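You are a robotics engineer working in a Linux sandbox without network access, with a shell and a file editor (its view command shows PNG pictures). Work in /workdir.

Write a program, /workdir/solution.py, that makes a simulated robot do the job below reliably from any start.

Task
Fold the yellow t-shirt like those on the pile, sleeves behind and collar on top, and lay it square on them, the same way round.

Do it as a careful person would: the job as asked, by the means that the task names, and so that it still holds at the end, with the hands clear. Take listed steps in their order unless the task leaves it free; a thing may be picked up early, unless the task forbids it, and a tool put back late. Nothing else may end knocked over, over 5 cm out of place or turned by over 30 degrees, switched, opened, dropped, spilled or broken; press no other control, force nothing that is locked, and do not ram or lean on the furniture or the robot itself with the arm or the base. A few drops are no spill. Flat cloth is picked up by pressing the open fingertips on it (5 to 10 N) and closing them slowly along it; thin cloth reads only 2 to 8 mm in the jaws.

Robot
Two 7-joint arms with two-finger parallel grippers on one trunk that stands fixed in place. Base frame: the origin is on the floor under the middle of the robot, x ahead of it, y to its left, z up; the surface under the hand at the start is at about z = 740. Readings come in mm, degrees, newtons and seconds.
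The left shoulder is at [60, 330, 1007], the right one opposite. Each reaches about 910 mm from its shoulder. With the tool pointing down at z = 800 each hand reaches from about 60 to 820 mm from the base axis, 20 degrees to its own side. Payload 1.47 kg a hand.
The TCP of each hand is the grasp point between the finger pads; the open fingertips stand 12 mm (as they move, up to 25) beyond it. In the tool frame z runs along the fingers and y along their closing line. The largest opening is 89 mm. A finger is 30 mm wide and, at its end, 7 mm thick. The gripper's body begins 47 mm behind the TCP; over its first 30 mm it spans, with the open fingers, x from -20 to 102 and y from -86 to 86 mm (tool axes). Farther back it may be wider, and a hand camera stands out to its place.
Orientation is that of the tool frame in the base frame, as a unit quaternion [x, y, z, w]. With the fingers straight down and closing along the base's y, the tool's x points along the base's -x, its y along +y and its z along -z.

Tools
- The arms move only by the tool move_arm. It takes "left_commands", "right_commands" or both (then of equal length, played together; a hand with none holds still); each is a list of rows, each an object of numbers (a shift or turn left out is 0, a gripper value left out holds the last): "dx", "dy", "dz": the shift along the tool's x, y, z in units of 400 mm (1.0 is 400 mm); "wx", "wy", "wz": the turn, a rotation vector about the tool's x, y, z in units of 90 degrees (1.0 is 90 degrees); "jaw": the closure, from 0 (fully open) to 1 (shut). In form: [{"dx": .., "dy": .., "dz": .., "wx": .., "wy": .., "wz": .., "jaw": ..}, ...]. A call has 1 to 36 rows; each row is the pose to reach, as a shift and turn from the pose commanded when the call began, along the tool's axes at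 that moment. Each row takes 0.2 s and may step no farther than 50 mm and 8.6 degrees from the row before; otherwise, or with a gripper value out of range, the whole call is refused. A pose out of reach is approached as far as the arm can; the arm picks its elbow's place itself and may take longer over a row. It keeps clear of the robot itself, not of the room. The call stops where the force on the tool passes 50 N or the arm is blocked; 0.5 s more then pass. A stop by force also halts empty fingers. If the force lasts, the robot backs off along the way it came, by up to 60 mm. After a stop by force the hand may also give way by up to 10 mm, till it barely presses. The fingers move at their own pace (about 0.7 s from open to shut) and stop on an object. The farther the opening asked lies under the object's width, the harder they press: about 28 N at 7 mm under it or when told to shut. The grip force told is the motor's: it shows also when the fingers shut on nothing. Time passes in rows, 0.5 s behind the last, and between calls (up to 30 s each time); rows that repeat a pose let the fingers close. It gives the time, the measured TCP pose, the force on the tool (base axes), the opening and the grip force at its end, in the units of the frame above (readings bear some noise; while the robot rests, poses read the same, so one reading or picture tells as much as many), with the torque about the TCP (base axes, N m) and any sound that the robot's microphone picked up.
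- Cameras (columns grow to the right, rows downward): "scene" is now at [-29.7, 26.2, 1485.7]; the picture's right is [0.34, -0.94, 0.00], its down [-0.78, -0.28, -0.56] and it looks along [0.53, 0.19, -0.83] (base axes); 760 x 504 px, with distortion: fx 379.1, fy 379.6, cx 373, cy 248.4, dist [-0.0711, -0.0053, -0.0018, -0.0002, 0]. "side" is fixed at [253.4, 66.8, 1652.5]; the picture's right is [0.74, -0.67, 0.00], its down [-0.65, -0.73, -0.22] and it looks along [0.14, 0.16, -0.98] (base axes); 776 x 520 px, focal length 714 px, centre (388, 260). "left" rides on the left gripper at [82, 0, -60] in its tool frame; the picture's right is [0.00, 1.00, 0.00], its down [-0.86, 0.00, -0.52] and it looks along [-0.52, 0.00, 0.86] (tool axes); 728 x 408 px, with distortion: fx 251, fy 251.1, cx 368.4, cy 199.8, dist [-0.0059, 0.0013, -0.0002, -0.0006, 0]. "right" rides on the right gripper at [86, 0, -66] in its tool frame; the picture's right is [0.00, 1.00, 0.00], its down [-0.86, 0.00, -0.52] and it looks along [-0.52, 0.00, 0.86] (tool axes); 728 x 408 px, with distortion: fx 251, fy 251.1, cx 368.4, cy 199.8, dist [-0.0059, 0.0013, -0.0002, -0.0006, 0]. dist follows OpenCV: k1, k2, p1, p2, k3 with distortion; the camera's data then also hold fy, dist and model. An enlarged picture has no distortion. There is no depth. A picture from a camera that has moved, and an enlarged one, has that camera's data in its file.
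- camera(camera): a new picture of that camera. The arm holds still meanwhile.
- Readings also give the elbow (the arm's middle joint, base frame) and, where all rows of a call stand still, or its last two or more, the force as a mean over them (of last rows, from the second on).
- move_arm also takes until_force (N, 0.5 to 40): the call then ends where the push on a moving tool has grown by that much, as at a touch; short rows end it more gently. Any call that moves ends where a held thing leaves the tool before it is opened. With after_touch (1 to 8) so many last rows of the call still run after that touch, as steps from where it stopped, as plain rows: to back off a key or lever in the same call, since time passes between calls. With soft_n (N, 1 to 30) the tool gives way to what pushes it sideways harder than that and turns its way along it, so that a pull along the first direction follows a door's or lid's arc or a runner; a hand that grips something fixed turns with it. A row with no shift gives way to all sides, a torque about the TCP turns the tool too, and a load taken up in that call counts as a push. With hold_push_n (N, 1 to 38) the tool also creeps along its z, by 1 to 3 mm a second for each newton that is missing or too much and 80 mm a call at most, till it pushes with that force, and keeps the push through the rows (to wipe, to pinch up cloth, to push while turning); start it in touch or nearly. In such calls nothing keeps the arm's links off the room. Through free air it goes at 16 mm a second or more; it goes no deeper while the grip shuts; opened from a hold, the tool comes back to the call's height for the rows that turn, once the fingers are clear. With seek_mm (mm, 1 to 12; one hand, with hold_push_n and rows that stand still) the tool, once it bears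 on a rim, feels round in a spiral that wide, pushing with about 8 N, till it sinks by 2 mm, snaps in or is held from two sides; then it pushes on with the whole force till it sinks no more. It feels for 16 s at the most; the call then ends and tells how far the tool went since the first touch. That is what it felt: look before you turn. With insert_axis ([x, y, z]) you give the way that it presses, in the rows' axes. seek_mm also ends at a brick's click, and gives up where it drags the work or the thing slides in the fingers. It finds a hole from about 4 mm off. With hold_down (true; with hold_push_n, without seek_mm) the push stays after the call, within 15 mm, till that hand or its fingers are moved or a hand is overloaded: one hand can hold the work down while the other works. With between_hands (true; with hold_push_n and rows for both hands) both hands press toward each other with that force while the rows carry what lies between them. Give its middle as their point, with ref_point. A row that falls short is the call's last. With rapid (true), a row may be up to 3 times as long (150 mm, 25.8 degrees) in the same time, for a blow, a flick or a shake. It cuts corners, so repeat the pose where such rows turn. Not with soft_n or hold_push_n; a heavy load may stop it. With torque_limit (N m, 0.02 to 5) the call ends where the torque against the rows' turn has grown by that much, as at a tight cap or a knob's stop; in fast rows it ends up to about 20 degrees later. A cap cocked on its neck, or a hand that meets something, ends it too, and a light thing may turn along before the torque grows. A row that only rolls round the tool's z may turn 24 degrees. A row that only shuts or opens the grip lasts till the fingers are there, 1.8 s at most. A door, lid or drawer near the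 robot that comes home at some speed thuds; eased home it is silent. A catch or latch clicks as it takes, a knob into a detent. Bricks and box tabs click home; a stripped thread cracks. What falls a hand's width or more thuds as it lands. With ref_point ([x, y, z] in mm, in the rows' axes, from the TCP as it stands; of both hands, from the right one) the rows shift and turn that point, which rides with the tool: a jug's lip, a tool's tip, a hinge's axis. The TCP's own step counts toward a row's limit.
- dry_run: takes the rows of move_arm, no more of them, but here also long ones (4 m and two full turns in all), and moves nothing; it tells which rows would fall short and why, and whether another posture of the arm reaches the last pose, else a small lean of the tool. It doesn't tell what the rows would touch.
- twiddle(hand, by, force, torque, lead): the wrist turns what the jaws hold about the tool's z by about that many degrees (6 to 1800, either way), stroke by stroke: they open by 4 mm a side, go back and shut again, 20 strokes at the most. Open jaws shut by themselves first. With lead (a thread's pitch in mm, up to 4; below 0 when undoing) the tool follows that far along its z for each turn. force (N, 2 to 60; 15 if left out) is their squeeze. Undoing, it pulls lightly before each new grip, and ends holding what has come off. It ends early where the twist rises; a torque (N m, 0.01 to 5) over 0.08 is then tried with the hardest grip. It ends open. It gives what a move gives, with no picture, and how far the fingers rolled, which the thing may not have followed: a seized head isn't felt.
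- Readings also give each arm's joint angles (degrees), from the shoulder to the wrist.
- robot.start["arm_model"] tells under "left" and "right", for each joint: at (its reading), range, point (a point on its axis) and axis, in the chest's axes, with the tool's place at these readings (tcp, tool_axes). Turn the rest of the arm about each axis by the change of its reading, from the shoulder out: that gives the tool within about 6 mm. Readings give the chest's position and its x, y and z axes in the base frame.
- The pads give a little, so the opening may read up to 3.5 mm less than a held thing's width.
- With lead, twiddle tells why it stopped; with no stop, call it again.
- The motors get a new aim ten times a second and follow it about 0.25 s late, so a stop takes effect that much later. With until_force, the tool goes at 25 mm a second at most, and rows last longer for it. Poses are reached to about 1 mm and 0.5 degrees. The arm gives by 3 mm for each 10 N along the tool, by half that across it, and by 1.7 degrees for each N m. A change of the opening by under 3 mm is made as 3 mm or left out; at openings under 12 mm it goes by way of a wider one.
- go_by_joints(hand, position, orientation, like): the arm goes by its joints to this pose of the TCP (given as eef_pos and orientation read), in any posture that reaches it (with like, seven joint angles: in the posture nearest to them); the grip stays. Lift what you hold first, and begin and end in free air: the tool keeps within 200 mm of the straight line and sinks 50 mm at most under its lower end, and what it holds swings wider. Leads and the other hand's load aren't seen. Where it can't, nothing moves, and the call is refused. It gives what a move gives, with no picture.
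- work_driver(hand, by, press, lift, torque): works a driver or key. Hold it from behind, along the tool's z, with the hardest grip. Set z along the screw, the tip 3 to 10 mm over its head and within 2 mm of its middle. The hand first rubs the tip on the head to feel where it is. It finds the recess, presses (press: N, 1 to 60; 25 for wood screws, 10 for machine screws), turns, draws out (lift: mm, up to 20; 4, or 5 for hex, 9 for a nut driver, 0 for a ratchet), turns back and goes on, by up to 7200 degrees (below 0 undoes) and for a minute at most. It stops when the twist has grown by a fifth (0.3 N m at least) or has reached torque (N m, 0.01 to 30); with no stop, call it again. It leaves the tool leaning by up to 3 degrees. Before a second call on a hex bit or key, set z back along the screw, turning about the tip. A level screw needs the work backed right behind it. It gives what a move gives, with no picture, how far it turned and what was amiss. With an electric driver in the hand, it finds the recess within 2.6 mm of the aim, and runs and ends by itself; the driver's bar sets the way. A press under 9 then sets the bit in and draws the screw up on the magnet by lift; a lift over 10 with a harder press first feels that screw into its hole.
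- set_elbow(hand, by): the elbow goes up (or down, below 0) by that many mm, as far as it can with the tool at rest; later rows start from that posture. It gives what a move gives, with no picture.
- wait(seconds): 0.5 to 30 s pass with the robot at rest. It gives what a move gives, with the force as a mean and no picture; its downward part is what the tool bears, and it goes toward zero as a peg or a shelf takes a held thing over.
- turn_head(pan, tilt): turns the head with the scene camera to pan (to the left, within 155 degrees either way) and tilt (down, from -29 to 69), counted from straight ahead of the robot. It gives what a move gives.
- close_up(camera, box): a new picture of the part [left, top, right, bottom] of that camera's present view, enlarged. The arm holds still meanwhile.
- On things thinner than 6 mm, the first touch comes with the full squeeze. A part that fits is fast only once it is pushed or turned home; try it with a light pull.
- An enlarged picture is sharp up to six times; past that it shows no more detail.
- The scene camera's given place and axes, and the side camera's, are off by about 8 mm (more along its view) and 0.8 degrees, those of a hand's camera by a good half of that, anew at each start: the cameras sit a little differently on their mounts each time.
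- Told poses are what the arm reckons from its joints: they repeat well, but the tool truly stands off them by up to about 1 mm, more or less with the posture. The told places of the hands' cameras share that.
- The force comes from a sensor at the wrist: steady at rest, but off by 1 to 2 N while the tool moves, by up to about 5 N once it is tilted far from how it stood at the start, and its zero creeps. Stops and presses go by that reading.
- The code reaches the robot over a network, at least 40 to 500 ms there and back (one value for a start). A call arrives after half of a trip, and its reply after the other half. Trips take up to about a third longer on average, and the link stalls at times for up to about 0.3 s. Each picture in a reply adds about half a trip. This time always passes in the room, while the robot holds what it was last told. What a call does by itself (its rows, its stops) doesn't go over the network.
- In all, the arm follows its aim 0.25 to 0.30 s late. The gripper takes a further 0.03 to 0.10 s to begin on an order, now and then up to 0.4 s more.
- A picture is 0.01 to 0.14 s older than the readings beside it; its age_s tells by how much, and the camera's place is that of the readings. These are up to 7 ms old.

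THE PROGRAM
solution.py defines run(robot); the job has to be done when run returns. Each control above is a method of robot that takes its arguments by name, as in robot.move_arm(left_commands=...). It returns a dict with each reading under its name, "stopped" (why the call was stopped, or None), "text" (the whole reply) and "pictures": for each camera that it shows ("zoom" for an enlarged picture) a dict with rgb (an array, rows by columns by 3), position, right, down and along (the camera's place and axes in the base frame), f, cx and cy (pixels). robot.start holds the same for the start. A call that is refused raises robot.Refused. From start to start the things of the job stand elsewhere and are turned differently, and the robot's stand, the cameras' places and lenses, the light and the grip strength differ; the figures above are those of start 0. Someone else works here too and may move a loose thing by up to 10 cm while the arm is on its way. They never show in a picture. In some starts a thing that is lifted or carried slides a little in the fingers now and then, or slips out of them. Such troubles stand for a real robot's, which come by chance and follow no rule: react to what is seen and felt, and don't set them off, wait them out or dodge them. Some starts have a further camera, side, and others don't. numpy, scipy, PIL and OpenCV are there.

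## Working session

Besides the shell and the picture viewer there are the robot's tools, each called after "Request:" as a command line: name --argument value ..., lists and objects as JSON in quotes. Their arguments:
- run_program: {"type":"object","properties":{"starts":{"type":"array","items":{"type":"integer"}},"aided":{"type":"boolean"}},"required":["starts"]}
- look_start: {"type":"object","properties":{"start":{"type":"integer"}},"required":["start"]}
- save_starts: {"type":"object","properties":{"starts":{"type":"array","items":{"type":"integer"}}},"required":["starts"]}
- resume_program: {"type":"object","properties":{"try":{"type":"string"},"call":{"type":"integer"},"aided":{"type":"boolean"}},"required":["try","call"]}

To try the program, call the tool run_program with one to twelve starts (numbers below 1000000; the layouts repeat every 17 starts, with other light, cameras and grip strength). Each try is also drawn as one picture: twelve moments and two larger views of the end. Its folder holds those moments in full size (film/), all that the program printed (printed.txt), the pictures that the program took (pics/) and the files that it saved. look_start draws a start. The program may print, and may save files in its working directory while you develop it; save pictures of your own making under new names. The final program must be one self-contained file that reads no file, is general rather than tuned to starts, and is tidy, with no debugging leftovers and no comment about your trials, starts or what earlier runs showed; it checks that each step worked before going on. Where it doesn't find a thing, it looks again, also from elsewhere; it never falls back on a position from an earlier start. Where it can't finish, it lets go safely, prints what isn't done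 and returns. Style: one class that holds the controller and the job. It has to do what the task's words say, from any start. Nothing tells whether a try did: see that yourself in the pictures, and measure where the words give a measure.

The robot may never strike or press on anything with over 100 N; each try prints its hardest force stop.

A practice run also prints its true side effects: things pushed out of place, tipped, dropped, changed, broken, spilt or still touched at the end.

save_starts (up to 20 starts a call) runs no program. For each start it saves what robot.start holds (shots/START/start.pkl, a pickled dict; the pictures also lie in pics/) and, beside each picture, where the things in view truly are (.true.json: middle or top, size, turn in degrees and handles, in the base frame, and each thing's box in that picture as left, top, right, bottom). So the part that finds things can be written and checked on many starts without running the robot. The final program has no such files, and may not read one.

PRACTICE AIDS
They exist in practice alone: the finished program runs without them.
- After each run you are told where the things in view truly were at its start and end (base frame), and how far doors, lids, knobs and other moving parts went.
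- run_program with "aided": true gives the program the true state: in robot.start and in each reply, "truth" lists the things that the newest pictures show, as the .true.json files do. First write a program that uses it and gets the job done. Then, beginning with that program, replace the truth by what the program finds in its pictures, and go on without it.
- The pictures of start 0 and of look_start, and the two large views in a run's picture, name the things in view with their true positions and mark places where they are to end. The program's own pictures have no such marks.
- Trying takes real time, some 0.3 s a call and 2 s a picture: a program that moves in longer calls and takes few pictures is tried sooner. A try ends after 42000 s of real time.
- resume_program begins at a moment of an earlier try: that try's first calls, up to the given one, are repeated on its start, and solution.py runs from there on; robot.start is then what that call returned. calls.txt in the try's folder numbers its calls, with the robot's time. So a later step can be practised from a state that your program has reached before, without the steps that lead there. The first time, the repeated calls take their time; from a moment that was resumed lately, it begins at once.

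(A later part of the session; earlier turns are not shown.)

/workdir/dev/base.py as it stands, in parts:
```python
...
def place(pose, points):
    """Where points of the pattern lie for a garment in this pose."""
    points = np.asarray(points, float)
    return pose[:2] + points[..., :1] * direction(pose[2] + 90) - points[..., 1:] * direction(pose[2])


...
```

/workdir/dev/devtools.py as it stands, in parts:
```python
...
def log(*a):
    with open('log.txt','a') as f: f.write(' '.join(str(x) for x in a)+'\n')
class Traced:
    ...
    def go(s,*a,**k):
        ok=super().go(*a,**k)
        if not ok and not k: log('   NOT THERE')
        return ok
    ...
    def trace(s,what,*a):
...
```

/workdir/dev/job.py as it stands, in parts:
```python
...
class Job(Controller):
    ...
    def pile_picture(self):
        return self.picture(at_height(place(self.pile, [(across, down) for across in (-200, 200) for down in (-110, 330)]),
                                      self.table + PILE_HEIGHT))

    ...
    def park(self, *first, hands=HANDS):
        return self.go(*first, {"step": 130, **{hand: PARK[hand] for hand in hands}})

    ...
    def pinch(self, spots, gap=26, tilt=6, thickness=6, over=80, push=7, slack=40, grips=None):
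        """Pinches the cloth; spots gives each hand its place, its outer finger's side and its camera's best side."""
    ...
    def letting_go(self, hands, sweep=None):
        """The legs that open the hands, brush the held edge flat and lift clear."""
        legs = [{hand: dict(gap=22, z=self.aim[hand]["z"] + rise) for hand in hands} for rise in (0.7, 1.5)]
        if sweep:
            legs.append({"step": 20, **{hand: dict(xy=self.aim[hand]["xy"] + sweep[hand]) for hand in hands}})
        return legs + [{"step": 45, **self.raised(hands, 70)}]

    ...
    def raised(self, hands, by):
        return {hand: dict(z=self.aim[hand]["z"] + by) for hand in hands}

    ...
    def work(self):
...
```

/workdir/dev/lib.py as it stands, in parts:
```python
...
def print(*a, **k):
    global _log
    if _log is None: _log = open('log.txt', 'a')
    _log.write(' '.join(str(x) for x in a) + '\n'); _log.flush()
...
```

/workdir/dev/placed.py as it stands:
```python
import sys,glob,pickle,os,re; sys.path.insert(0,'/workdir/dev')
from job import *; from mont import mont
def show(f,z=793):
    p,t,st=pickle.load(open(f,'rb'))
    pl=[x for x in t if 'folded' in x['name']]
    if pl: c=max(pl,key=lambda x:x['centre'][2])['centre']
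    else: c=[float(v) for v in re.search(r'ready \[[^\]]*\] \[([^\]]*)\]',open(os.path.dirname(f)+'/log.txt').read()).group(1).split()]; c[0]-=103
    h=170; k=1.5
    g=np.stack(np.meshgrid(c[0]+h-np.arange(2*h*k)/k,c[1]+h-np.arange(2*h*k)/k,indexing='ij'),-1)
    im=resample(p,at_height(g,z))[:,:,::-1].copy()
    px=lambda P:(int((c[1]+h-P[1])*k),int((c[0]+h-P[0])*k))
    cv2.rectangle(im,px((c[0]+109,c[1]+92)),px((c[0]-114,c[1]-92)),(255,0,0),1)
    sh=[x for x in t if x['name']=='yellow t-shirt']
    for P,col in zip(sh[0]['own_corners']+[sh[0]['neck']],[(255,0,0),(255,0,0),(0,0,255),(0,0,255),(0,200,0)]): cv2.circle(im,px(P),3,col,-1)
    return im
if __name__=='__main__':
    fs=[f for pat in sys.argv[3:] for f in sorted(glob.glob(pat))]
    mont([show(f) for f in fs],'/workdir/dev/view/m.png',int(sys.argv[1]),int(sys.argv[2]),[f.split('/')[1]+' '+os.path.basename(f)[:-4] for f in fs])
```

```bash
cd /workdir; python3 - <<'EOF'
import re,numpy as np
cur=None;Q={}
for l in open('/tmp/f/log.txt'):
    if l.startswith('====='): cur=l.strip(); Q[cur]=[]
    m=re.search(r'^\s+([lr]) \[([^\]]*)\].* q \[([^\]]*)\]',l)
    if m: Q[cur].append((m.group(1),[float(x) for x in m.group(2).split()],[int(x) for x in m.group(3).split(',')]))
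for k,v in Q.items():
    q=np.array([x[2] for x in v]); print(k,len(v),q.min(0),q.max(0))
EOF
awk '/===== 10:\{"hem"/,/===== 0/' /tmp/f/log.txt | sed -e 's/array//g' -e 's/F \[[^]]*\]//' | cut -c1-140 | sed -n '48,125p'
```

```text
===== 7:{"hem":"side"} 94 [ -47  -42    0   61  -52   13 -102] [ 67  60   0 172  22 132 147]
===== 10:{"hem":"side"} 94 [ -47  -31    0   60 -115    1 -104] [ 52  67   0 151  70 107 152]
===== 0:{"hem":"side"} 94 [ -55  -35    0   60  -29   21 -102] [ 78  57   0 169  49 125 147]
===== 7:{} 94 [ -47  -42    0   61  -52   13 -102] [ 67  61   0 172  42 132 148]
===== 10:{} 94 [ -47  -31    0   60 -115    1 -104] [ 52  67   0 151  70 107 152]
===== 1:{"off":550} 94 [ -47  -37    0   60  -88    2 -135] [ 52  65   0 160  78 119 144]
      l [365.  118.6 375. ]  gap 2 0.1 q [35, -19, 0, 108, 0, 91, -55]
      r [ 365.  -329.8  375. ]  gap 2 0.1 q [0, -31, 0, 117, 0, 94, 90]
#19 move_arm rows 5 wall 0/1 t=35.8
      l [365.  141.9 375. ]  gap 2 0.1 q [32, -21, 0, 110, 0, 92, -58]
      r [ 365.  -353.1  375. ]  gap 2 0.1 q [-4, -31, 0, 117, 0, 94, 86]
   hang 495
#20 move_arm rows 13 wall 0/1 t=39.2
      l [790.  139.9   9. ]  gap 2 0.1 q [13, 60, 0, 61, 8, 44, -82]
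      r [ 790.  -351.1    7. ]  gap 2 0.1 q [-1, 59, 0, 61, -1, 50, 89]
   look laid
   fits [ 449. -105.  180.] 1.0
#21 move_arm rows 4 wall 0/1 t=40.8
      l [790.  139.9  81.6]  gap 21.999999999999993 0.1 q [13, 54, 0, 61, 7, 50, -81]
      r [ 790.  -351.1   79. ]  gap 21.999999999999993 0.1 q [-1, 52, 0, 62, -1, 56, 89]
   pinch {'left': (([471.,  46.]), 0, ([-0., -6.])), 'right': (([ 471., -256.]), 360, ([0., 6.]))}
#22 move_arm rows 7 wall 0/1 t=43.0
      l [471.   46.   10.8]  gap 26.000000000000004 0.1 q [33, 21, 0, 125, 10, 30, 25]
      r [ 471.  -256.    10.8]  gap 26.000000000000004 0.1 q [8, 11, 0, 141, 13, 28, -3]
#23 move_arm rows 9 wall 0/1 t=45.6
      l [471.6  46.    9.5]  gap 2 0.1 q [33, 22, 0, 125, 10, 30, 25]
      r [ 471.6 -256.     9.5]  gap 2 0.1 q [8, 11, 0, 140, 13, 28, -3]
   pinched {'left': np.float64(9.0), 'right': np.float64(9.0)}
#24 move_arm rows 7 wall 0/1 t=47.8
      l [333.   45.4 448. ]  gap 2 0.1 q [46, -10, 0, 86, 0, 103, 46]
      r [ 333.  -256.6  448. ]  gap 2 0.1 q [15, -30, 0, 103, 0, 107, 15]
   hang 302
#25 move_arm rows 15 wall 0/1 t=51.6
      l [831.   43.4  13.8]  gap 2 0.1 q [20, 66, 0, 61, 20, 20, 3]
      r [ 831.  -254.6   10.6]  gap 2 0.1 q [5, 61, 0, 61, 3, 38, 3]
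   look laid
   fits [ 401. -105.  180.] 1.0
#26 move_arm rows 23 wall 0/1 t=57.0
      l [424.  20.   6.]  gap 2 0.1 q [40, 20, 0, 127, 0, 33, 130]
      r [726.1  20.    8.5]  gap 2 0.1 q [28, 60, 0, 61, 0, 44, -62]
#27 move_arm rows 13 wall 0/2 t=60.4
      l [330. 500. 260.]  gap 21.999999999999993 0.1 q [-32, -31, 0, 136, 0, 75, -12]
      r [ 330. -620.  260.]  gap 21.999999999999993 0.1 q [-47, -16, 0, 124, 0, 72, -27]
   look swap
   pinch {'left': (([726.,  11.]), -80, ([  0., -36.])), 'right': (([424.,  11.]), 270, ([ 6., -0.]))}
#28 move_arm rows 8 wall 0/2 t=62.8
      l [726.   11.   18.2]  gap 26.000000000000004 0.1 q [16, 61, 0, 61, 43, 55, -88]
      r [424.   11.   10.8]  gap 26.000000000000004 0.1 q [44, 21, 0, 127, -9, 29, 142]
#29 move_arm rows 9 wall 0/2 t=65.4
      l [726.1  10.4  17. ]  gap 2 0.1 q [16, 62, 0, 60, 43, 55, -88]
      r [424.   10.4   9.5]  gap 2 0.1 q [44, 21, 0, 127, -9, 28, 142]
   pinched {'left': np.float64(9.0), 'right': np.float64(9.0)}
#30 move_arm rows 9 wall 0/2 t=68.0
      l [333.   45.5 448. ]  gap 2 0.1 q [46, -10, 0, 86, 0, 103, 56]
      r [ 333.  -256.7  448. ]  gap 2 0.1 q [15, -30, 0, 103, 0, 107, 15]
   hang 302
#31 move_arm rows 15 wall 0/2 t=71.8
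      l [831.   43.5  13.4]  gap 2 0.1 q [20, 66, 0, 61, 20, 20, 13]
      r [ 831.  -254.7   10.6]  gap 2 0.1 q [5, 61, 0, 61, 3, 38, 3]
   look laid
   fits [ 401. -105.  180.] 1.0
#32 move_arm rows 12 wall 0/2 t=75.0
      l [330. 500. 260.]  gap 21.999999999999993 0.1 q [-32, -31, 0, 136, 0, 75, -12]
      r [ 330. -620.  260.]  gap 21.999999999999993 0.1 q [-47, -16, 0, 124, 0, 72, -27]
   look flat
   flat [ 401. -105.  180.] 1.0 {'left': 153, 'right': 153} [ 843. -105.   -0.] 1.0
   pinch {'left': (([821.,  46.]), 0, ([35., -6.])), 'right': (([ 821., -256.]), 0, ([20.,  6.]))}
#33 move_arm rows 8 wall 0/2 t=77.4
      l [821.   46.   18.2]  gap 26.000000000000004 0.1 q [21, 62, 0, 67, -22, 17, 40]
      r [ 821.  -256.    15.3]  gap 26.000000000000004 0.1 q [5, 58, 0, 68, 8, 34, -1]
#34 move_arm rows 9 wall 0/2 t=80.0
      l [821.6  46.   17. ]  gap 2 0.1 q [21, 62, 0, 67, -22, 17, 40]
      r [ 821.6 -256.    13.9]  gap 2 0.1 q [5, 58, 0, 68, 8, 34, -1]
   pinched {'left': np.float64(9.0), 'right': np.float64(9.0)}
#35 move_arm rows 10 wall 0/2 t=82.8
      l [333.   45.4 448. ]  gap 2 0.1 q [46, -10, 0, 86, 0, 103, 46]
      r [ 333.  -256.6  448. ]  gap 2 0.1 q [15, -30, 0, 103, 0, 107, 15]
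   hang 302
#36 move_arm rows 15 wall 0/3 t=86.6
      l [831.   43.4  13.8]  gap 2 0.1 q [20, 66, 0, 61, 20, 20, 3]
      r [ 831.  -254.6   10.6]  gap 2 0.1 q [5, 61, 0, 61, 3, 38, 3]
   look laid
   fits [ 401. -105.  180.] 1.0
#37 move_arm rows 12 wall 0/3 t=89.8
```

```bash
cd /workdir; mkdir -p dev/r014; cp dev/{base,job,devtools}.py dev/r014/; cat > solution.py <<'EOF'
import sys; sys.path.insert(0,'/workdir/dev/r014')
import traceback, os
from devtools import *
S=dict(hem='side')
VAR={0:dict(S,last=15),10:dict(S,last=19,last_sweep=20),2:dict(S,last=19,hem_shift=12),5:dict(S,last=15,last_sweep=20,sleeve_shift=15),
     12:dict(S,last=15,hem_shift=12,sleeve_shift=15),7:dict(S,last=19),
     8:dict(last=15,last_sweep=20),14:dict(last=19,hem_shift=12),9:dict(last=15,probe=1),15:dict(last=19,last_sweep=20,sleeve_shift=15),16:dict(last=15,hem_shift=12,sleeve_shift=15),11:dict(last=19)}
class X(Traced,Job):
    hand_pics=False
    def get_ready(s):
        super().get_ready()
        if s.V.get('probe'):
            log('PROBE',s.pinch({'left':(place(s.pile,(0,120)),90,0)},gap=30,tilt=0,thickness=50,over=120))
            s.go(s.raised(['left'],20)); s.trace('look','probe',s.pile_picture()); s.go(s.raised(['left'],-18)); s.park(*s.letting_go(['left']))
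def run(robot):
    g=X(robot); n=int(os.getcwd().split('start')[-1]); g.V=dict(VAR[n],until=170); log('VAR',g.V)
    try: g.work()
    except Exception: log(traceback.format_exc())
EOF
cat dev/r012/../../runs/012_start0/log.txt | head -3
```

```text
#1 go_by_joints rows 0 wall 9/9 t=3.2
      r [ 480.3 -480.6  135.3] F [0.1, 0.0, 0.0] gap 88.8 0.0 q [0, 0, -20, 128, 0, 52, -20]
#2 go_by_joints rows 0 wall 11/20 t=6.7
```

Request:
run_program --starts '[0,10,2,5,12,7,8,14,9,15,16,11]' --aided true

```text
start 0: the program ran to its end; ended at 148 s after 76 calls; force stops 0; side effects: none; picture: runs/014_start0/film.png
truly, at the start (base frame, mm): yellow t-shirt middle [432.0, 152.0, 770.0], its own corners (two of the hem, then the upper outer ends) [[400.0, 146.0, 751.0], [424.0, 136.0, 741.0], [473.0, 57.0, 741.0], [430.0, 255.0, 742.0]], the middle of its top edge [481.0, 160.0, 742.0], 22% lying open; folded yellow t-shirt middle [392.0, 465.0, 771.0], turned -89.0 degrees; folded yellow t-shirt middle [402.0, 469.0, 750.0], turned -91.0 degrees
truly, at the end (base frame, mm): yellow t-shirt middle [387.0, 446.0, 796.0], its own corners (two of the hem, then the upper outer ends) [[333.0, 504.0, 783.0], [424.0, 441.0, 792.0], [338.0, 426.0, 790.0], [531.0, 487.0, 741.0]], the middle of its top edge [496.0, 419.0, 783.0], 32% lying open; folded yellow t-shirt middle [392.0, 465.0, 771.0], turned -89.0 degrees; folded yellow t-shirt middle [402.0, 469.0, 750.0], turned -91.0 degrees

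start 10: the program ran to its end; ended at 173 s after 82 calls; force stops 4, the hardest at 64 N; side effects: none; picture: runs/014_start10/film.png
truly, at the start (base frame, mm): yellow t-shirt middle [599.0, -4.0, 770.0], its own corners (two of the hem, then the upper outer ends) [[571.0, -22.0, 751.0], [597.0, -22.0, 741.0], [673.0, -76.0, 741.0], [556.0, 90.0, 742.0]], the middle of its top edge [640.0, 22.0, 742.0], 22% lying open; folded yellow t-shirt middle [592.0, 266.0, 771.0], turned -89.0 degrees; folded yellow t-shirt middle [602.0, 270.0, 750.0], turned -91.0 degrees
truly, at the end (base frame, mm): yellow t-shirt middle [698.0, -79.0, 747.0], its own corners (two of the hem, then the upper outer ends) [[811.0, -31.0, 756.0], [824.0, -88.0, 754.0], [630.0, -278.0, 749.0], [637.0, 147.0, 741.0]], the middle of its top edge [502.0, -75.0, 742.0], 68% lying open; folded yellow t-shirt middle [594.0, 262.0, 771.0], turned -94.0 degrees; folded yellow t-shirt middle [601.0, 269.0, 750.0], turned -92.0 degrees; box leaflet middle [1091.0, 190.0, 873.0], turned -90.0 degrees

start 2: the program ran to its end; ended at 145 s after 76 calls; force stops 0; side effects: none; picture: runs/014_start2/film.png
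truly, at the start (base frame, mm): yellow t-shirt middle [517.0, -100.0, 770.0], its own corners (two of the hem, then the upper outer ends) [[485.0, -109.0, 751.0], [509.0, -117.0, 741.0], [564.0, -193.0, 741.0], [506.0, 2.0, 742.0]], the middle of its top edge [564.0, -89.0, 742.0], 22% lying open; folded yellow t-shirt middle [442.0, 215.0, 771.0], turned -89.0 degrees; folded yellow t-shirt middle [452.0, 220.0, 750.0], turned -91.0 degrees
truly, at the end (base frame, mm): yellow t-shirt middle [424.0, 217.0, 795.0], its own corners (two of the hem, then the upper outer ends) [[535.0, 328.0, 773.0], [537.0, 138.0, 803.0], [391.0, 169.0, 787.0], [446.0, 200.0, 790.0]], the middle of its top edge [533.0, 236.0, 794.0], 30% lying open; folded yellow t-shirt middle [442.0, 215.0, 771.0], turned -89.0 degrees; folded yellow t-shirt middle [452.0, 220.0, 750.0], turned -91.0 degrees

start 5: the program ran to its end; ended at 141 s after 76 calls; force stops 0; side effects: none; picture: runs/014_start5/film.png
truly, at the start (base frame, mm): yellow t-shirt middle [469.0, -100.0, 770.0], its own corners (two of the hem, then the upper outer ends) [[436.0, -100.0, 751.0], [457.0, -114.0, 741.0], [491.0, -202.0, 741.0], [486.0, 1.0, 742.0]], the middle of its top edge [518.0, -102.0, 742.0], 22% lying open; folded yellow t-shirt middle [442.0, 215.0, 771.0], turned -89.0 degrees; folded yellow t-shirt middle [452.0, 220.0, 750.0], turned -91.0 degrees
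truly, at the end (base frame, mm): yellow t-shirt middle [423.0, 221.0, 793.0], its own corners (two of the hem, then the upper outer ends) [[547.0, 324.0, 746.0], [522.0, 198.0, 803.0], [429.0, 189.0, 802.0], [398.0, 209.0, 798.0]], the middle of its top edge [529.0, 237.0, 801.0], 30% lying open; folded yellow t-shirt middle [442.0, 215.0, 771.0], turned -89.0 degrees; folded yellow t-shirt middle [452.0, 220.0, 750.0], turned -91.0 degrees

start 12: the program ran to its end; ended at 161 s after 84 calls; force stops 0; side effects: none; picture: runs/014_start12/film.png
truly, at the start (base frame, mm): yellow t-shirt middle [477.0, 24.0, 770.0], its own corners (two of the hem, then the upper outer ends) [[448.0, 7.0, 751.0], [474.0, 6.0, 741.0], [548.0, -51.0, 741.0], [438.0, 119.0, 742.0]], the middle of its top edge [519.0, 48.0, 742.0], 22% lying open; folded yellow t-shirt middle [492.0, 266.0, 771.0], turned -89.0 degrees; folded yellow t-shirt middle [502.0, 270.0, 750.0], turned -91.0 degrees
truly, at the end (base frame, mm): yellow t-shirt middle [475.0, 268.0, 798.0], its own corners (two of the hem, then the upper outer ends) [[570.0, 334.0, 807.0], [537.0, 248.0, 817.0], [459.0, 185.0, 795.0], [489.0, 229.0, 806.0]], the middle of its top edge [585.0, 290.0, 793.0], 26% lying open; folded yellow t-shirt middle [492.0, 266.0, 771.0], turned -89.0 degrees; folded yellow t-shirt middle [502.0, 270.0, 750.0], turned -91.0 degrees

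start 7: the program ran to its end; ended at 162 s after 82 calls; force stops 0; side effects: none; picture: runs/014_start7/film.png
truly, at the start (base frame, mm): yellow t-shirt middle [386.0, -69.0, 770.0], its own corners (two of the hem, then the upper outer ends) [[361.0, -91.0, 751.0], [387.0, -87.0, 741.0], [470.0, -129.0, 741.0], [329.0, 17.0, 742.0]], the middle of its top edge [423.0, -37.0, 742.0], 22% lying open; folded yellow t-shirt middle [392.0, 215.0, 771.0], turned -89.0 degrees; folded yellow t-shirt middle [402.0, 220.0, 750.0], turned -91.0 degrees
truly, at the end (base frame, mm): yellow t-shirt middle [369.0, 211.0, 797.0], its own corners (two of the hem, then the upper outer ends) [[476.0, 264.0, 792.0], [450.0, 182.0, 787.0], [351.0, 235.0, 788.0], [393.0, 178.0, 811.0]], the middle of its top edge [497.0, 219.0, 783.0], 26% lying open; folded yellow t-shirt middle [392.0, 215.0, 771.0], turned -89.0 degrees; folded yellow t-shirt middle [402.0, 220.0, 750.0], turned -91.0 degrees

start 8: the program ran to its end; ended at 139 s after 67 calls; force stops 0; side effects: none; picture: runs/014_start8/film.png
truly, at the start (base frame, mm): yellow t-shirt middle [533.0, 65.0, 770.0], its own corners (two of the hem, then the upper outer ends) [[502.0, 56.0, 751.0], [526.0, 48.0, 741.0], [582.0, -27.0, 741.0], [522.0, 167.0, 742.0]], the middle of its top edge [581.0, 77.0, 742.0], 22% lying open; folded yellow t-shirt middle [442.0, 365.0, 771.0], turned -89.0 degrees; folded yellow t-shirt middle [452.0, 370.0, 750.0], turned -91.0 degrees
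truly, at the end (base frame, mm): yellow t-shirt middle [424.0, 368.0, 798.0], its own corners (two of the hem, then the upper outer ends) [[528.0, 448.0, 786.0], [509.0, 341.0, 787.0], [464.0, 392.0, 799.0], [401.0, 392.0, 786.0]], the middle of its top edge [545.0, 362.0, 783.0], 29% lying open; folded yellow t-shirt middle [442.0, 365.0, 771.0], turned -89.0 degrees; folded yellow t-shirt middle [452.0, 370.0, 750.0], turned -91.0 degrees

start 14: the program ran to its end; ended at 142 s after 67 calls; force stops 0; side effects: none; picture: runs/014_start14/film.png
truly, at the start (base frame, mm): yellow t-shirt middle [392.0, -28.0, 770.0], its own corners (two of the hem, then the upper outer ends) [[360.0, -38.0, 751.0], [384.0, -45.0, 741.0], [441.0, -119.0, 741.0], [379.0, 74.0, 742.0]], the middle of its top edge [439.0, -16.0, 742.0], 22% lying open; folded yellow t-shirt middle [392.0, 265.0, 771.0], turned -89.0 degrees; folded yellow t-shirt middle [402.0, 270.0, 750.0], turned -91.0 degrees; box leaflet middle [891.0, 190.0, 873.0], turned -90.0 degrees
truly, at the end (base frame, mm): yellow t-shirt middle [371.0, 267.0, 794.0], its own corners (two of the hem, then the upper outer ends) [[469.0, 365.0, 782.0], [477.0, 222.0, 788.0], [402.0, 294.0, 792.0], [372.0, 225.0, 798.0]], the middle of its top edge [490.0, 284.0, 783.0], 29% lying open; folded yellow t-shirt middle [392.0, 265.0, 771.0], turned -89.0 degrees; folded yellow t-shirt middle [402.0, 270.0, 750.0], turned -91.0 degrees

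start 9: the program ran to its end; ended at 158 s after 86 calls; force stops 2, the hardest at 50 N; side effects: none; picture: runs/014_start9/film.png
truly, at the start (base frame, mm): yellow t-shirt middle [515.0, -92.0, 770.0], its own corners (two of the hem, then the upper outer ends) [[486.0, -109.0, 751.0], [512.0, -110.0, 741.0], [584.0, -169.0, 741.0], [478.0, 4.0, 742.0]], the middle of its top edge [558.0, -69.0, 742.0], 22% lying open; folded yellow t-shirt middle [442.0, 215.0, 771.0], turned -89.0 degrees; folded yellow t-shirt middle [452.0, 220.0, 750.0], turned -91.0 degrees
truly, at the end (base frame, mm): yellow t-shirt middle [425.0, 216.0, 797.0], its own corners (two of the hem, then the upper outer ends) [[528.0, 268.0, 786.0], [529.0, 174.0, 786.0], [417.0, 236.0, 786.0], [429.0, 189.0, 808.0]], the middle of its top edge [547.0, 216.0, 783.0], 26% lying open; folded yellow t-shirt middle [442.0, 214.0, 771.0], turned -88.0 degrees; folded yellow t-shirt middle [452.0, 218.0, 750.0], turned -91.0 degrees

start 15: the program ran to its end; ended at 154 s after 67 calls; force stops 0; side effects: none; picture: runs/014_start15/film.png
truly, at the start (base frame, mm): yellow t-shirt middle [499.0, -83.0, 770.0], its own corners (two of the hem, then the upper outer ends) [[470.0, -100.0, 751.0], [495.0, -101.0, 741.0], [567.0, -161.0, 741.0], [464.0, 14.0, 742.0]], the middle of its top edge [542.0, -61.0, 742.0], 22% lying open; folded yellow t-shirt middle [392.0, 215.0, 771.0], turned -89.0 degrees; folded yellow t-shirt middle [402.0, 219.0, 750.0], turned -91.0 degrees
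truly, at the end (base frame, mm): yellow t-shirt middle [376.0, 220.0, 795.0], its own corners (two of the hem, then the upper outer ends) [[474.0, 280.0, 790.0], [479.0, 146.0, 787.0], [427.0, 250.0, 791.0], [384.0, 187.0, 797.0]], the middle of its top edge [487.0, 248.0, 786.0], 29% lying open; folded yellow t-shirt middle [392.0, 215.0, 771.0], turned -89.0 degrees; folded yellow t-shirt middle [402.0, 219.0, 750.0], turned -91.0 degrees

start 16: the program ran to its end; ended at 139 s after 71 calls; force stops 0; side effects: none; picture: runs/014_start16/film.png
truly, at the start (base frame, mm): yellow t-shirt middle [582.0, -29.0, 770.0], its own corners (two of the hem, then the upper outer ends) [[549.0, -31.0, 751.0], [572.0, -44.0, 741.0], [610.0, -129.0, 741.0], [592.0, 73.0, 742.0]], the middle of its top edge [631.0, -28.0, 742.0], 22% lying open; folded yellow t-shirt middle [592.0, 265.0, 771.0], turned -89.0 degrees; folded yellow t-shirt middle [602.0, 269.0, 750.0], turned -91.0 degrees
truly, at the end (base frame, mm): yellow t-shirt middle [572.0, 281.0, 794.0], its own corners (two of the hem, then the upper outer ends) [[680.0, 353.0, 790.0], [683.0, 220.0, 793.0], [587.0, 309.0, 791.0], [577.0, 387.0, 769.0]], the middle of its top edge [687.0, 280.0, 796.0], 28% lying open; folded yellow t-shirt middle [592.0, 267.0, 771.0], turned -88.0 degrees; folded yellow t-shirt middle [602.0, 271.0, 750.0], turned -91.0 degrees

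start 11: the program ran to its end; ended at 159 s after 78 calls; force stops 0; side effects: none; picture: runs/014_start11/film.png
truly, at the start (base frame, mm): yellow t-shirt middle [589.0, -5.0, 770.0], its own corners (two of the hem, then the upper outer ends) [[556.0, -9.0, 751.0], [579.0, -20.0, 741.0], [623.0, -103.0, 741.0], [594.0, 98.0, 742.0]], the middle of its top edge [638.0, 0.0, 742.0], 22% lying open; folded yellow t-shirt middle [592.0, 265.0, 771.0], turned -89.0 degrees; folded yellow t-shirt middle [602.0, 269.0, 750.0], turned -91.0 degrees
truly, at the end (base frame, mm): yellow t-shirt middle [566.0, 266.0, 797.0], its own corners (two of the hem, then the upper outer ends) [[671.0, 323.0, 795.0], [648.0, 212.0, 788.0], [582.0, 293.0, 791.0], [557.0, 231.0, 790.0]], the middle of its top edge [689.0, 277.0, 783.0], 29% lying open; folded yellow t-shirt middle [592.0, 265.0, 771.0], turned -89.0 degrees; folded yellow t-shirt middle [602.0, 269.0, 750.0], turned -91.0 degrees
```

```bash
cd /workdir; python3 dev/placed.py 4 450 'runs/014_start*/v*placed.pkl'; for s in 0 10 2 5 12 7 8 14 9 15 16 11; do echo "== $s"; grep -E "VAR|TROUBLE|PROBE|fits|flat \[|margins|length|overhang|neckline|STOP|NOT THERE|Error|half [0-9-]" runs/014_start$s/log.txt | cut -c1-170 | sed -e 's/^ *//' ; done
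```

```text
== 0
VAR {'hem': 'side', 'last': 15, 'until': 170}
#24 move_arm rows 12 wall 77/884 t=41.2 STOP stopped in row 9 (left hand): the force on the tool changed by as much as was asked; the commanded pose now lies on the row's
fits [428.  15. 181.] 0.96
fits [342.   6. 178.] 0.62
neckline 0.004 [22 14]
flat [341.   3. 179.] 0.82 {'left': 222, 'right': 175} [729.  -4.  -0.] 1.0
fits [329.   1. 180.] 0.76
neckline 0.002 [4 4]
flat [331.   8. 177.] 0.99 {'left': 226, 'right': 186} [718.  -7.   0.] 1.0
margins (365, 400) {'left': 157, 'right': 153}
margins (365, 400) {'left': 99, 'right': 67}
margins (40, 225) {'left': 208, 'right': 167}
margins (40, 225) {'left': 90, 'right': 99}
half 25
length 206 -9 [-108.   98.] 221 0.58
neckline 0.003 [-16  14]
overhang [892, 236, 0, 0] None
== 10
VAR {'hem': 'side', 'last': 19, 'last_sweep': 20, 'until': 170}
#24 move_arm rows 11 wall 68/899 t=52.8 STOP stopped in row 10 (left hand): the force on the tool changed by as much as was asked; the commanded pose now lies on the row'
fits [516. -56. 168.] 0.59
#32 move_arm rows 9 wall 66/1411 t=71.6 STOP stopped in row 9 (right hand): the force on the tool changed by as much as was asked; the commanded pose now lies on the row'
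fits [511. -45. 172.] 1.0
fits [465. -85. 178.] 0.86
neckline 0.004 [18 -9]
flat [466. -85. 179.] 0.9 {'left': 227, 'right': 232} [857. -89.   1.] 0.86
margins (365, 400) {'left': 154, 'right': 162}
NOT THERE
NOT THERE
margins (365, 400) {'left': 17, 'right': 82}
margins (40, 225) {'left': 217, 'right': 181}
NOT THERE
NOT THERE
margins (40, 225) {'left': 230, 'right': 179}
NOT THERE
NOT THERE
margins (40, 225) {'left': 230, 'right': 179}
NOT THERE
NOT THERE
margins (40, 225) {'left': 230, 'right': 179}
TROUBLE the sides would not stay folded
NOT THERE
#69 move_arm rows 10 wall 7/2916 t=152.6 STOP stopped in row 8 (right hand): the force on the tool passed its limit at 50 N (the readings are from after the stop) (hand o
NOT THERE
TROUBLE the pinch at a corner missed
NOT THERE
#72 move_arm rows 4 wall 4/2929 t=157.5 STOP stopped in row 3 (left hand): the force on the tool passed its limit at 64 N (the readings are from after the stop) (hand on 
NOT THERE
TROUBLE the pinch at a corner missed
NOT THERE
#75 move_arm rows 4 wall 7/2944 t=162.3 STOP stopped in row 4 (right hand): the force on the tool passed its limit at 50 N (the readings are from after the stop) (hand on
NOT THERE
TROUBLE the pinch at a corner missed
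#76 move_arm rows 11 wall 8/2952 t=163.8 STOP stopped in row 3 (right hand): the force on the tool passed its limit at 53 N (the readings are from after the stop) (hand o
NOT THERE
NOT THERE
TROUBLE the pinch at a corner missed
NOT THERE
NOT THERE
TROUBLE the pinch at a corner missed
NOT THERE
== 2
VAR {'hem': 'side', 'last': 19, 'hem_shift': 12, 'until': 170}
#24 move_arm rows 11 wall 74/831 t=40.0 STOP stopped in row 10 (left hand): the force on the tool changed by as much as was asked; the commanded pose now lies on the row'
fits [ 406. -112.  178.] 0.93
fits [ 335. -159.  181.] 0.76
neckline 0.002 [-2  6]
flat [ 335. -157.  180.] 0.8 {'left': 196, 'right': 214} [ 724. -157.   -1.] 0.99
fits [ 318. -159.  181.] 0.94
neckline 0.003 [12  8]
flat [ 318. -158.  181.] 0.96 {'left': 199, 'right': 191} [ 712. -152.    0.] 1.0
margins (365, 400) {'left': 155, 'right': 159}
margins (365, 400) {'left': 85, 'right': 75}
margins (40, 225) {'left': 194, 'right': 153}
margins (40, 225) {'left': 85, 'right': 103}
half 21
length 199 4 [-93. 101.] 208 0.58
neckline 0.004 [12  7]
overhang [100, 0, 0, 0] None
== 5
VAR {'hem': 'side', 'last': 15, 'last_sweep': 20, 'sleeve_shift': 15, 'until': 170}
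#24 move_arm rows 12 wall 63/814 t=38.4 STOP stopped in row 6 (left hand): the force on the tool changed by as much as was asked; the commanded pose now lies on the row's
fits [ 423. -149.  180.] 1.0
fits [ 340. -153.  179.] 0.7
neckline 0.002 [-2  0]
flat [ 340. -154.  179.] 0.8 {'left': 228, 'right': 207} [ 728. -161.   -1.] 0.91
NOT THERE
fits [ 307. -115.  174.] 0.82
neckline 0.002 [10 10]
flat [ 308. -115.  174.] 0.89 {'left': 193, 'right': 201} [ 710. -158.   -5.] 0.93
margins (365, 400) {'left': 150, 'right': 153}
margins (365, 400) {'left': 96, 'right': 67}
margins (40, 225) {'left': 196, 'right': 165}
margins (40, 225) {'left': 107, 'right': 107}
half 27
length 196 -6 [-111.  106.] 207 0.56
neckline 0.075 [22 14]
overhang [488, 88, 0, 0] [22 14]
== 12
VAR {'hem': 'side', 'last': 15, 'hem_shift': 12, 'sleeve_shift': 15, 'until': 170}
#24 move_arm rows 10 wall 58/733 t=36.6 STOP stopped in row 4 (left hand): the force on the tool changed by as much as was asked; the commanded pose now lies on the row's
fits [420. -89. 179.] 0.89
fits [ 357. -129.  184.] 0.6
flat [ 357. -132.  185.] 0.62 {'left': 230, 'right': 229} [ 752. -111.   -2.] 0.78
fits [ 353. -151.  187.] 0.71
neckline 0.003 [-14  12]
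flat [ 353. -154.  187.] 0.8 {'left': 229, 'right': 192} [ 747. -112.    2.] 0.98
fits [ 351. -151.  187.] 0.81
neckline 0.005 [-18  14]
flat [ 351. -150.  187.] 0.85 {'left': 230, 'right': 193} [ 749. -114.    0.] 0.98
margins (365, 400) {'left': 152, 'right': 156}
margins (365, 400) {'left': 94, 'right': 65}
margins (40, 225) {'left': 224, 'right': 163}
margins (40, 225) {'left': 78, 'right': 120}
half 25
length 197 13 [-81. 119.] 206 0.64
neckline 0.017 [24 -3]
overhang [316, 0, 0, 0] None
== 7
VAR {'hem': 'side', 'last': 19, 'until': 170}
#24 move_arm rows 14 wall 65/923 t=37.9 STOP stopped in row 5 (right hand): the force on the tool changed by as much as was asked; the commanded pose now lies on the row'
fits [ 415. -114.  173.] 0.9
fits [ 338. -165.  183.] 0.79
neckline 0.039 [ -8 -10]
fits [ 283. -164.  181.] 0.96
neckline 0.002 [-8 -4]
flat [ 283. -164.  181.] 0.96 {'left': 232, 'right': 234} [ 717. -154.    2.] 0.97
margins (365, 400) {'left': 157, 'right': 157}
margins (365, 400) {'left': 79, 'right': 80}
margins (40, 225) {'left': 203, 'right': 188}
margins (40, 225) {'left': 94, 'right': 84}
half 22
length 214 -2 [-92.  88.] 222 0.67
neckline 0.02 [ -2 -10]
overhang [0, 0, 0, 0] None
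== 8
VAR {'last': 15, 'last_sweep': 20, 'until': 170}
#24 move_arm rows 10 wall 80/927 t=45.6 STOP stopped in row 9 (left hand): the force on the tool changed by as much as was asked; the commanded pose now lies on the row's
fits [408.  45. 177.] 0.94
fits [295.  -5. 180.] 0.82
neckline 0.004 [ 2 -1]
flat [294.  -8. 181.] 0.86 {'left': 187, 'right': 209} [733.  -4.   0.] 1.0
margins (365, 400) {'left': 153, 'right': 159}
margins (365, 400) {'left': 77, 'right': 83}
margins (40, 225) {'left': 183, 'right': 184}
margins (40, 225) {'left': 88, 'right': 90}
half 23
length 213 2 [-90.  93.] 223 0.68
neckline 0.052 [  2 -10]
overhang [0, 0, 0, 0] [  2 -10]
== 14
VAR {'last': 19, 'hem_shift': 12, 'until': 170}
#24 move_arm rows 13 wall 64/849 t=46.2 STOP stopped in row 4 (right hand): the force on the tool changed by as much as was asked; the commanded pose now lies on the row'
fits [ 420. -114.  181.] 0.87
fits [ 289. -122.  180.] 0.99
neckline 0.001 [ 2 -1]
flat [ 289. -123.  180.] 0.99 {'left': 224, 'right': 206} [ 727. -117.    2.] 0.96
margins (365, 400) {'left': 153, 'right': 151}
margins (365, 400) {'left': 73, 'right': 85}
margins (40, 225) {'left': 214, 'right': 184}
margins (40, 225) {'left': 90, 'right': 98}
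half 19
length 209 3 [-94. 100.] 218 0.66
NOT THERE
neckline 0.048 [14  6]
overhang [0, 0, 0, 0] [14  6]
== 9
VAR {'last': 15, 'probe': 1, 'until': 170}
PROBE False
#18 move_arm rows 1 wall 5/80 t=22.5 STOP stopped in row 1 (left hand): the held thing left the tool; the commanded pose is now the measured one
NOT THERE
#20 move_arm rows 1 wall 5/87 t=23.6 STOP stopped in row 1 (left hand): the force on the tool passed its limit at 50 N (the readings are from after the stop); the command
NOT THERE
#30 move_arm rows 12 wall 69/787 t=47.1 STOP stopped in row 11 (left hand): the force on the tool changed by as much as was asked; the commanded pose now lies on the row'
fits [408. -99. 168.] 0.62
#38 move_arm rows 9 wall 37/1223 t=61.7 STOP stopped in row 4 (left hand): the force on the tool changed by as much as was asked; the commanded pose now lies on the row's
fits [ 423. -133.  176.] 0.96
#44 move_arm rows 11 wall 48/1436 t=71.8 STOP stopped in row 8 (right hand): the force on the tool passed its limit at 50 N (the readings are from after the stop); the co
fits [ 287. -175.  182.] 0.99
neckline 0.0 [-24   5]
flat [ 287. -175.  182.] 0.99 {'left': 231, 'right': 211} [ 721. -165.    2.] 0.98
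margins (365, 400) {'left': 151, 'right': 159}
#54 move_arm rows 5 wall 65/1833 t=90.5 STOP stopped in row 4 (left hand): the held thing left the tool; the commanded pose is now the measured one stops so far: 2, the h
NOT THERE
margins (365, 400) {'left': 151, 'right': 77}
margins (365, 400) {'left': 71, 'right': 73}
margins (40, 225) {'left': 210, 'right': 192}
margins (40, 225) {'left': 83, 'right': 84}
half 20
length 212 1 [-94.  88.] 217 0.68
neckline 0.025 [ 0 -3]
overhang [0, 0, 0, 0] [ 0 -3]
== 15
VAR {'last': 19, 'last_sweep': 20, 'sleeve_shift': 15, 'until': 170}
#24 move_arm rows 11 wall 80/908 t=49.2 STOP stopped in row 9 (left hand): the force on the tool changed by as much as was asked; the commanded pose now lies on the row's
fits [ 407. -115.  177.] 1.0
fits [ 291. -181.  183.] 0.89
neckline 0.001 [18  8]
flat [ 291. -181.  183.] 0.89 {'left': 230, 'right': 198} [ 728. -156.    3.] 1.0
margins (365, 400) {'left': 154, 'right': 154}
NOT THERE
margins (365, 400) {'left': 72, 'right': 87}
margins (40, 225) {'left': 214, 'right': 189}
margins (40, 225) {'left': 86, 'right': 91}
half 19
length 206 5 [-90. 103.] 215 0.67
neckline 0.02 [22 -3]
overhang [0, 0, 0, 0] None
== 16
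VAR {'last': 15, 'hem_shift': 12, 'sleeve_shift': 15, 'until': 170}
#24 move_arm rows 10 wall 74/755 t=39.0 STOP stopped in row 8 (right hand): the force on the tool changed by as much as was asked; the commanded pose now lies on the row'
fits [504. -51. 176.] 0.9
fits [ 424. -121.  182.] 0.93
neckline 0.003 [-6 13]
flat [ 425. -121.  182.] 0.88 {'left': 231, 'right': 210} [ 861. -106.    1.] 1.0
margins (365, 400) {'left': 153, 'right': 153}
#41 move_arm rows 27 wall 65/1484 t=70.3 STOP stopped in row 6 (left hand): the arm was blocked (hand on something outside); the commanded pose is now the measured one le
NOT THERE
NOT THERE
NOT THERE
margins (365, 400) {'left': -24, 'right': 84}
margins (40, 225) {'left': 148, 'right': 197}
margins (40, 225) {'left': 95, 'right': 99}
#52 move_arm rows 13 wall 9/2067 t=95.9 STOP stopped in row 9 (left hand): the arm was blocked; the commanded pose is now the measured one left hand out of reach, approac
NOT THERE
#53 move_arm rows 19 wall 2/2069 t=97.0 STOP stopped in row 1 (left hand): the arm was blocked; the commanded pose is now the measured one left hand out of reach, approac
NOT THERE
half 18
length 208 9 [-100.  105.] 220 0.72
neckline 0.026 [12 13]
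overhang [796, 92, 0, 0] [12 13]
== 11
VAR {'last': 19, 'until': 170}
#24 move_arm rows 10 wall 76/854 t=41.3 STOP stopped in row 9 (left hand): the force on the tool changed by as much as was asked; the commanded pose now lies on the row's
fits [512. -62. 178.] 0.95
fits [ 417. -114.  181.] 0.99
neckline 0.004 [18  8]
flat [ 417. -114.  181.] 0.97 {'left': 230, 'right': 211} [ 851. -109.   -0.] 1.0
margins (365, 400) {'left': 150, 'right': 152}
#41 move_arm rows 28 wall 94/1787 t=75.5 STOP stopped in row 5 (left hand): the arm was blocked; the commanded pose is now the measured one left hand out of reach, approa
NOT THERE
margins (365, 400) {'left': -13, 'right': 89}
margins (40, 225) {'left': 140, 'right': 191}
margins (40, 225) {'left': 214, 'right': 94}
margins (40, 225) {'left': 85, 'right': 91}
NOT THERE
#59 move_arm rows 13 wall 6/2527 t=119.5 STOP stopped in row 9 (left hand): the arm was blocked; the commanded pose is now the measured one left hand out of reach, approa
NOT THERE
#60 move_arm rows 19 wall 2/2530 t=120.5 STOP stopped in row 2 (left hand): the arm was blocked (forearm on something outside); the commanded pose is now the measured one
NOT THERE
half 26
length 214 2 [-94.  94.] 225 0.64
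neckline 0.056 [12  1]
overhang [0, 0, 0, 0] [12  1]
```

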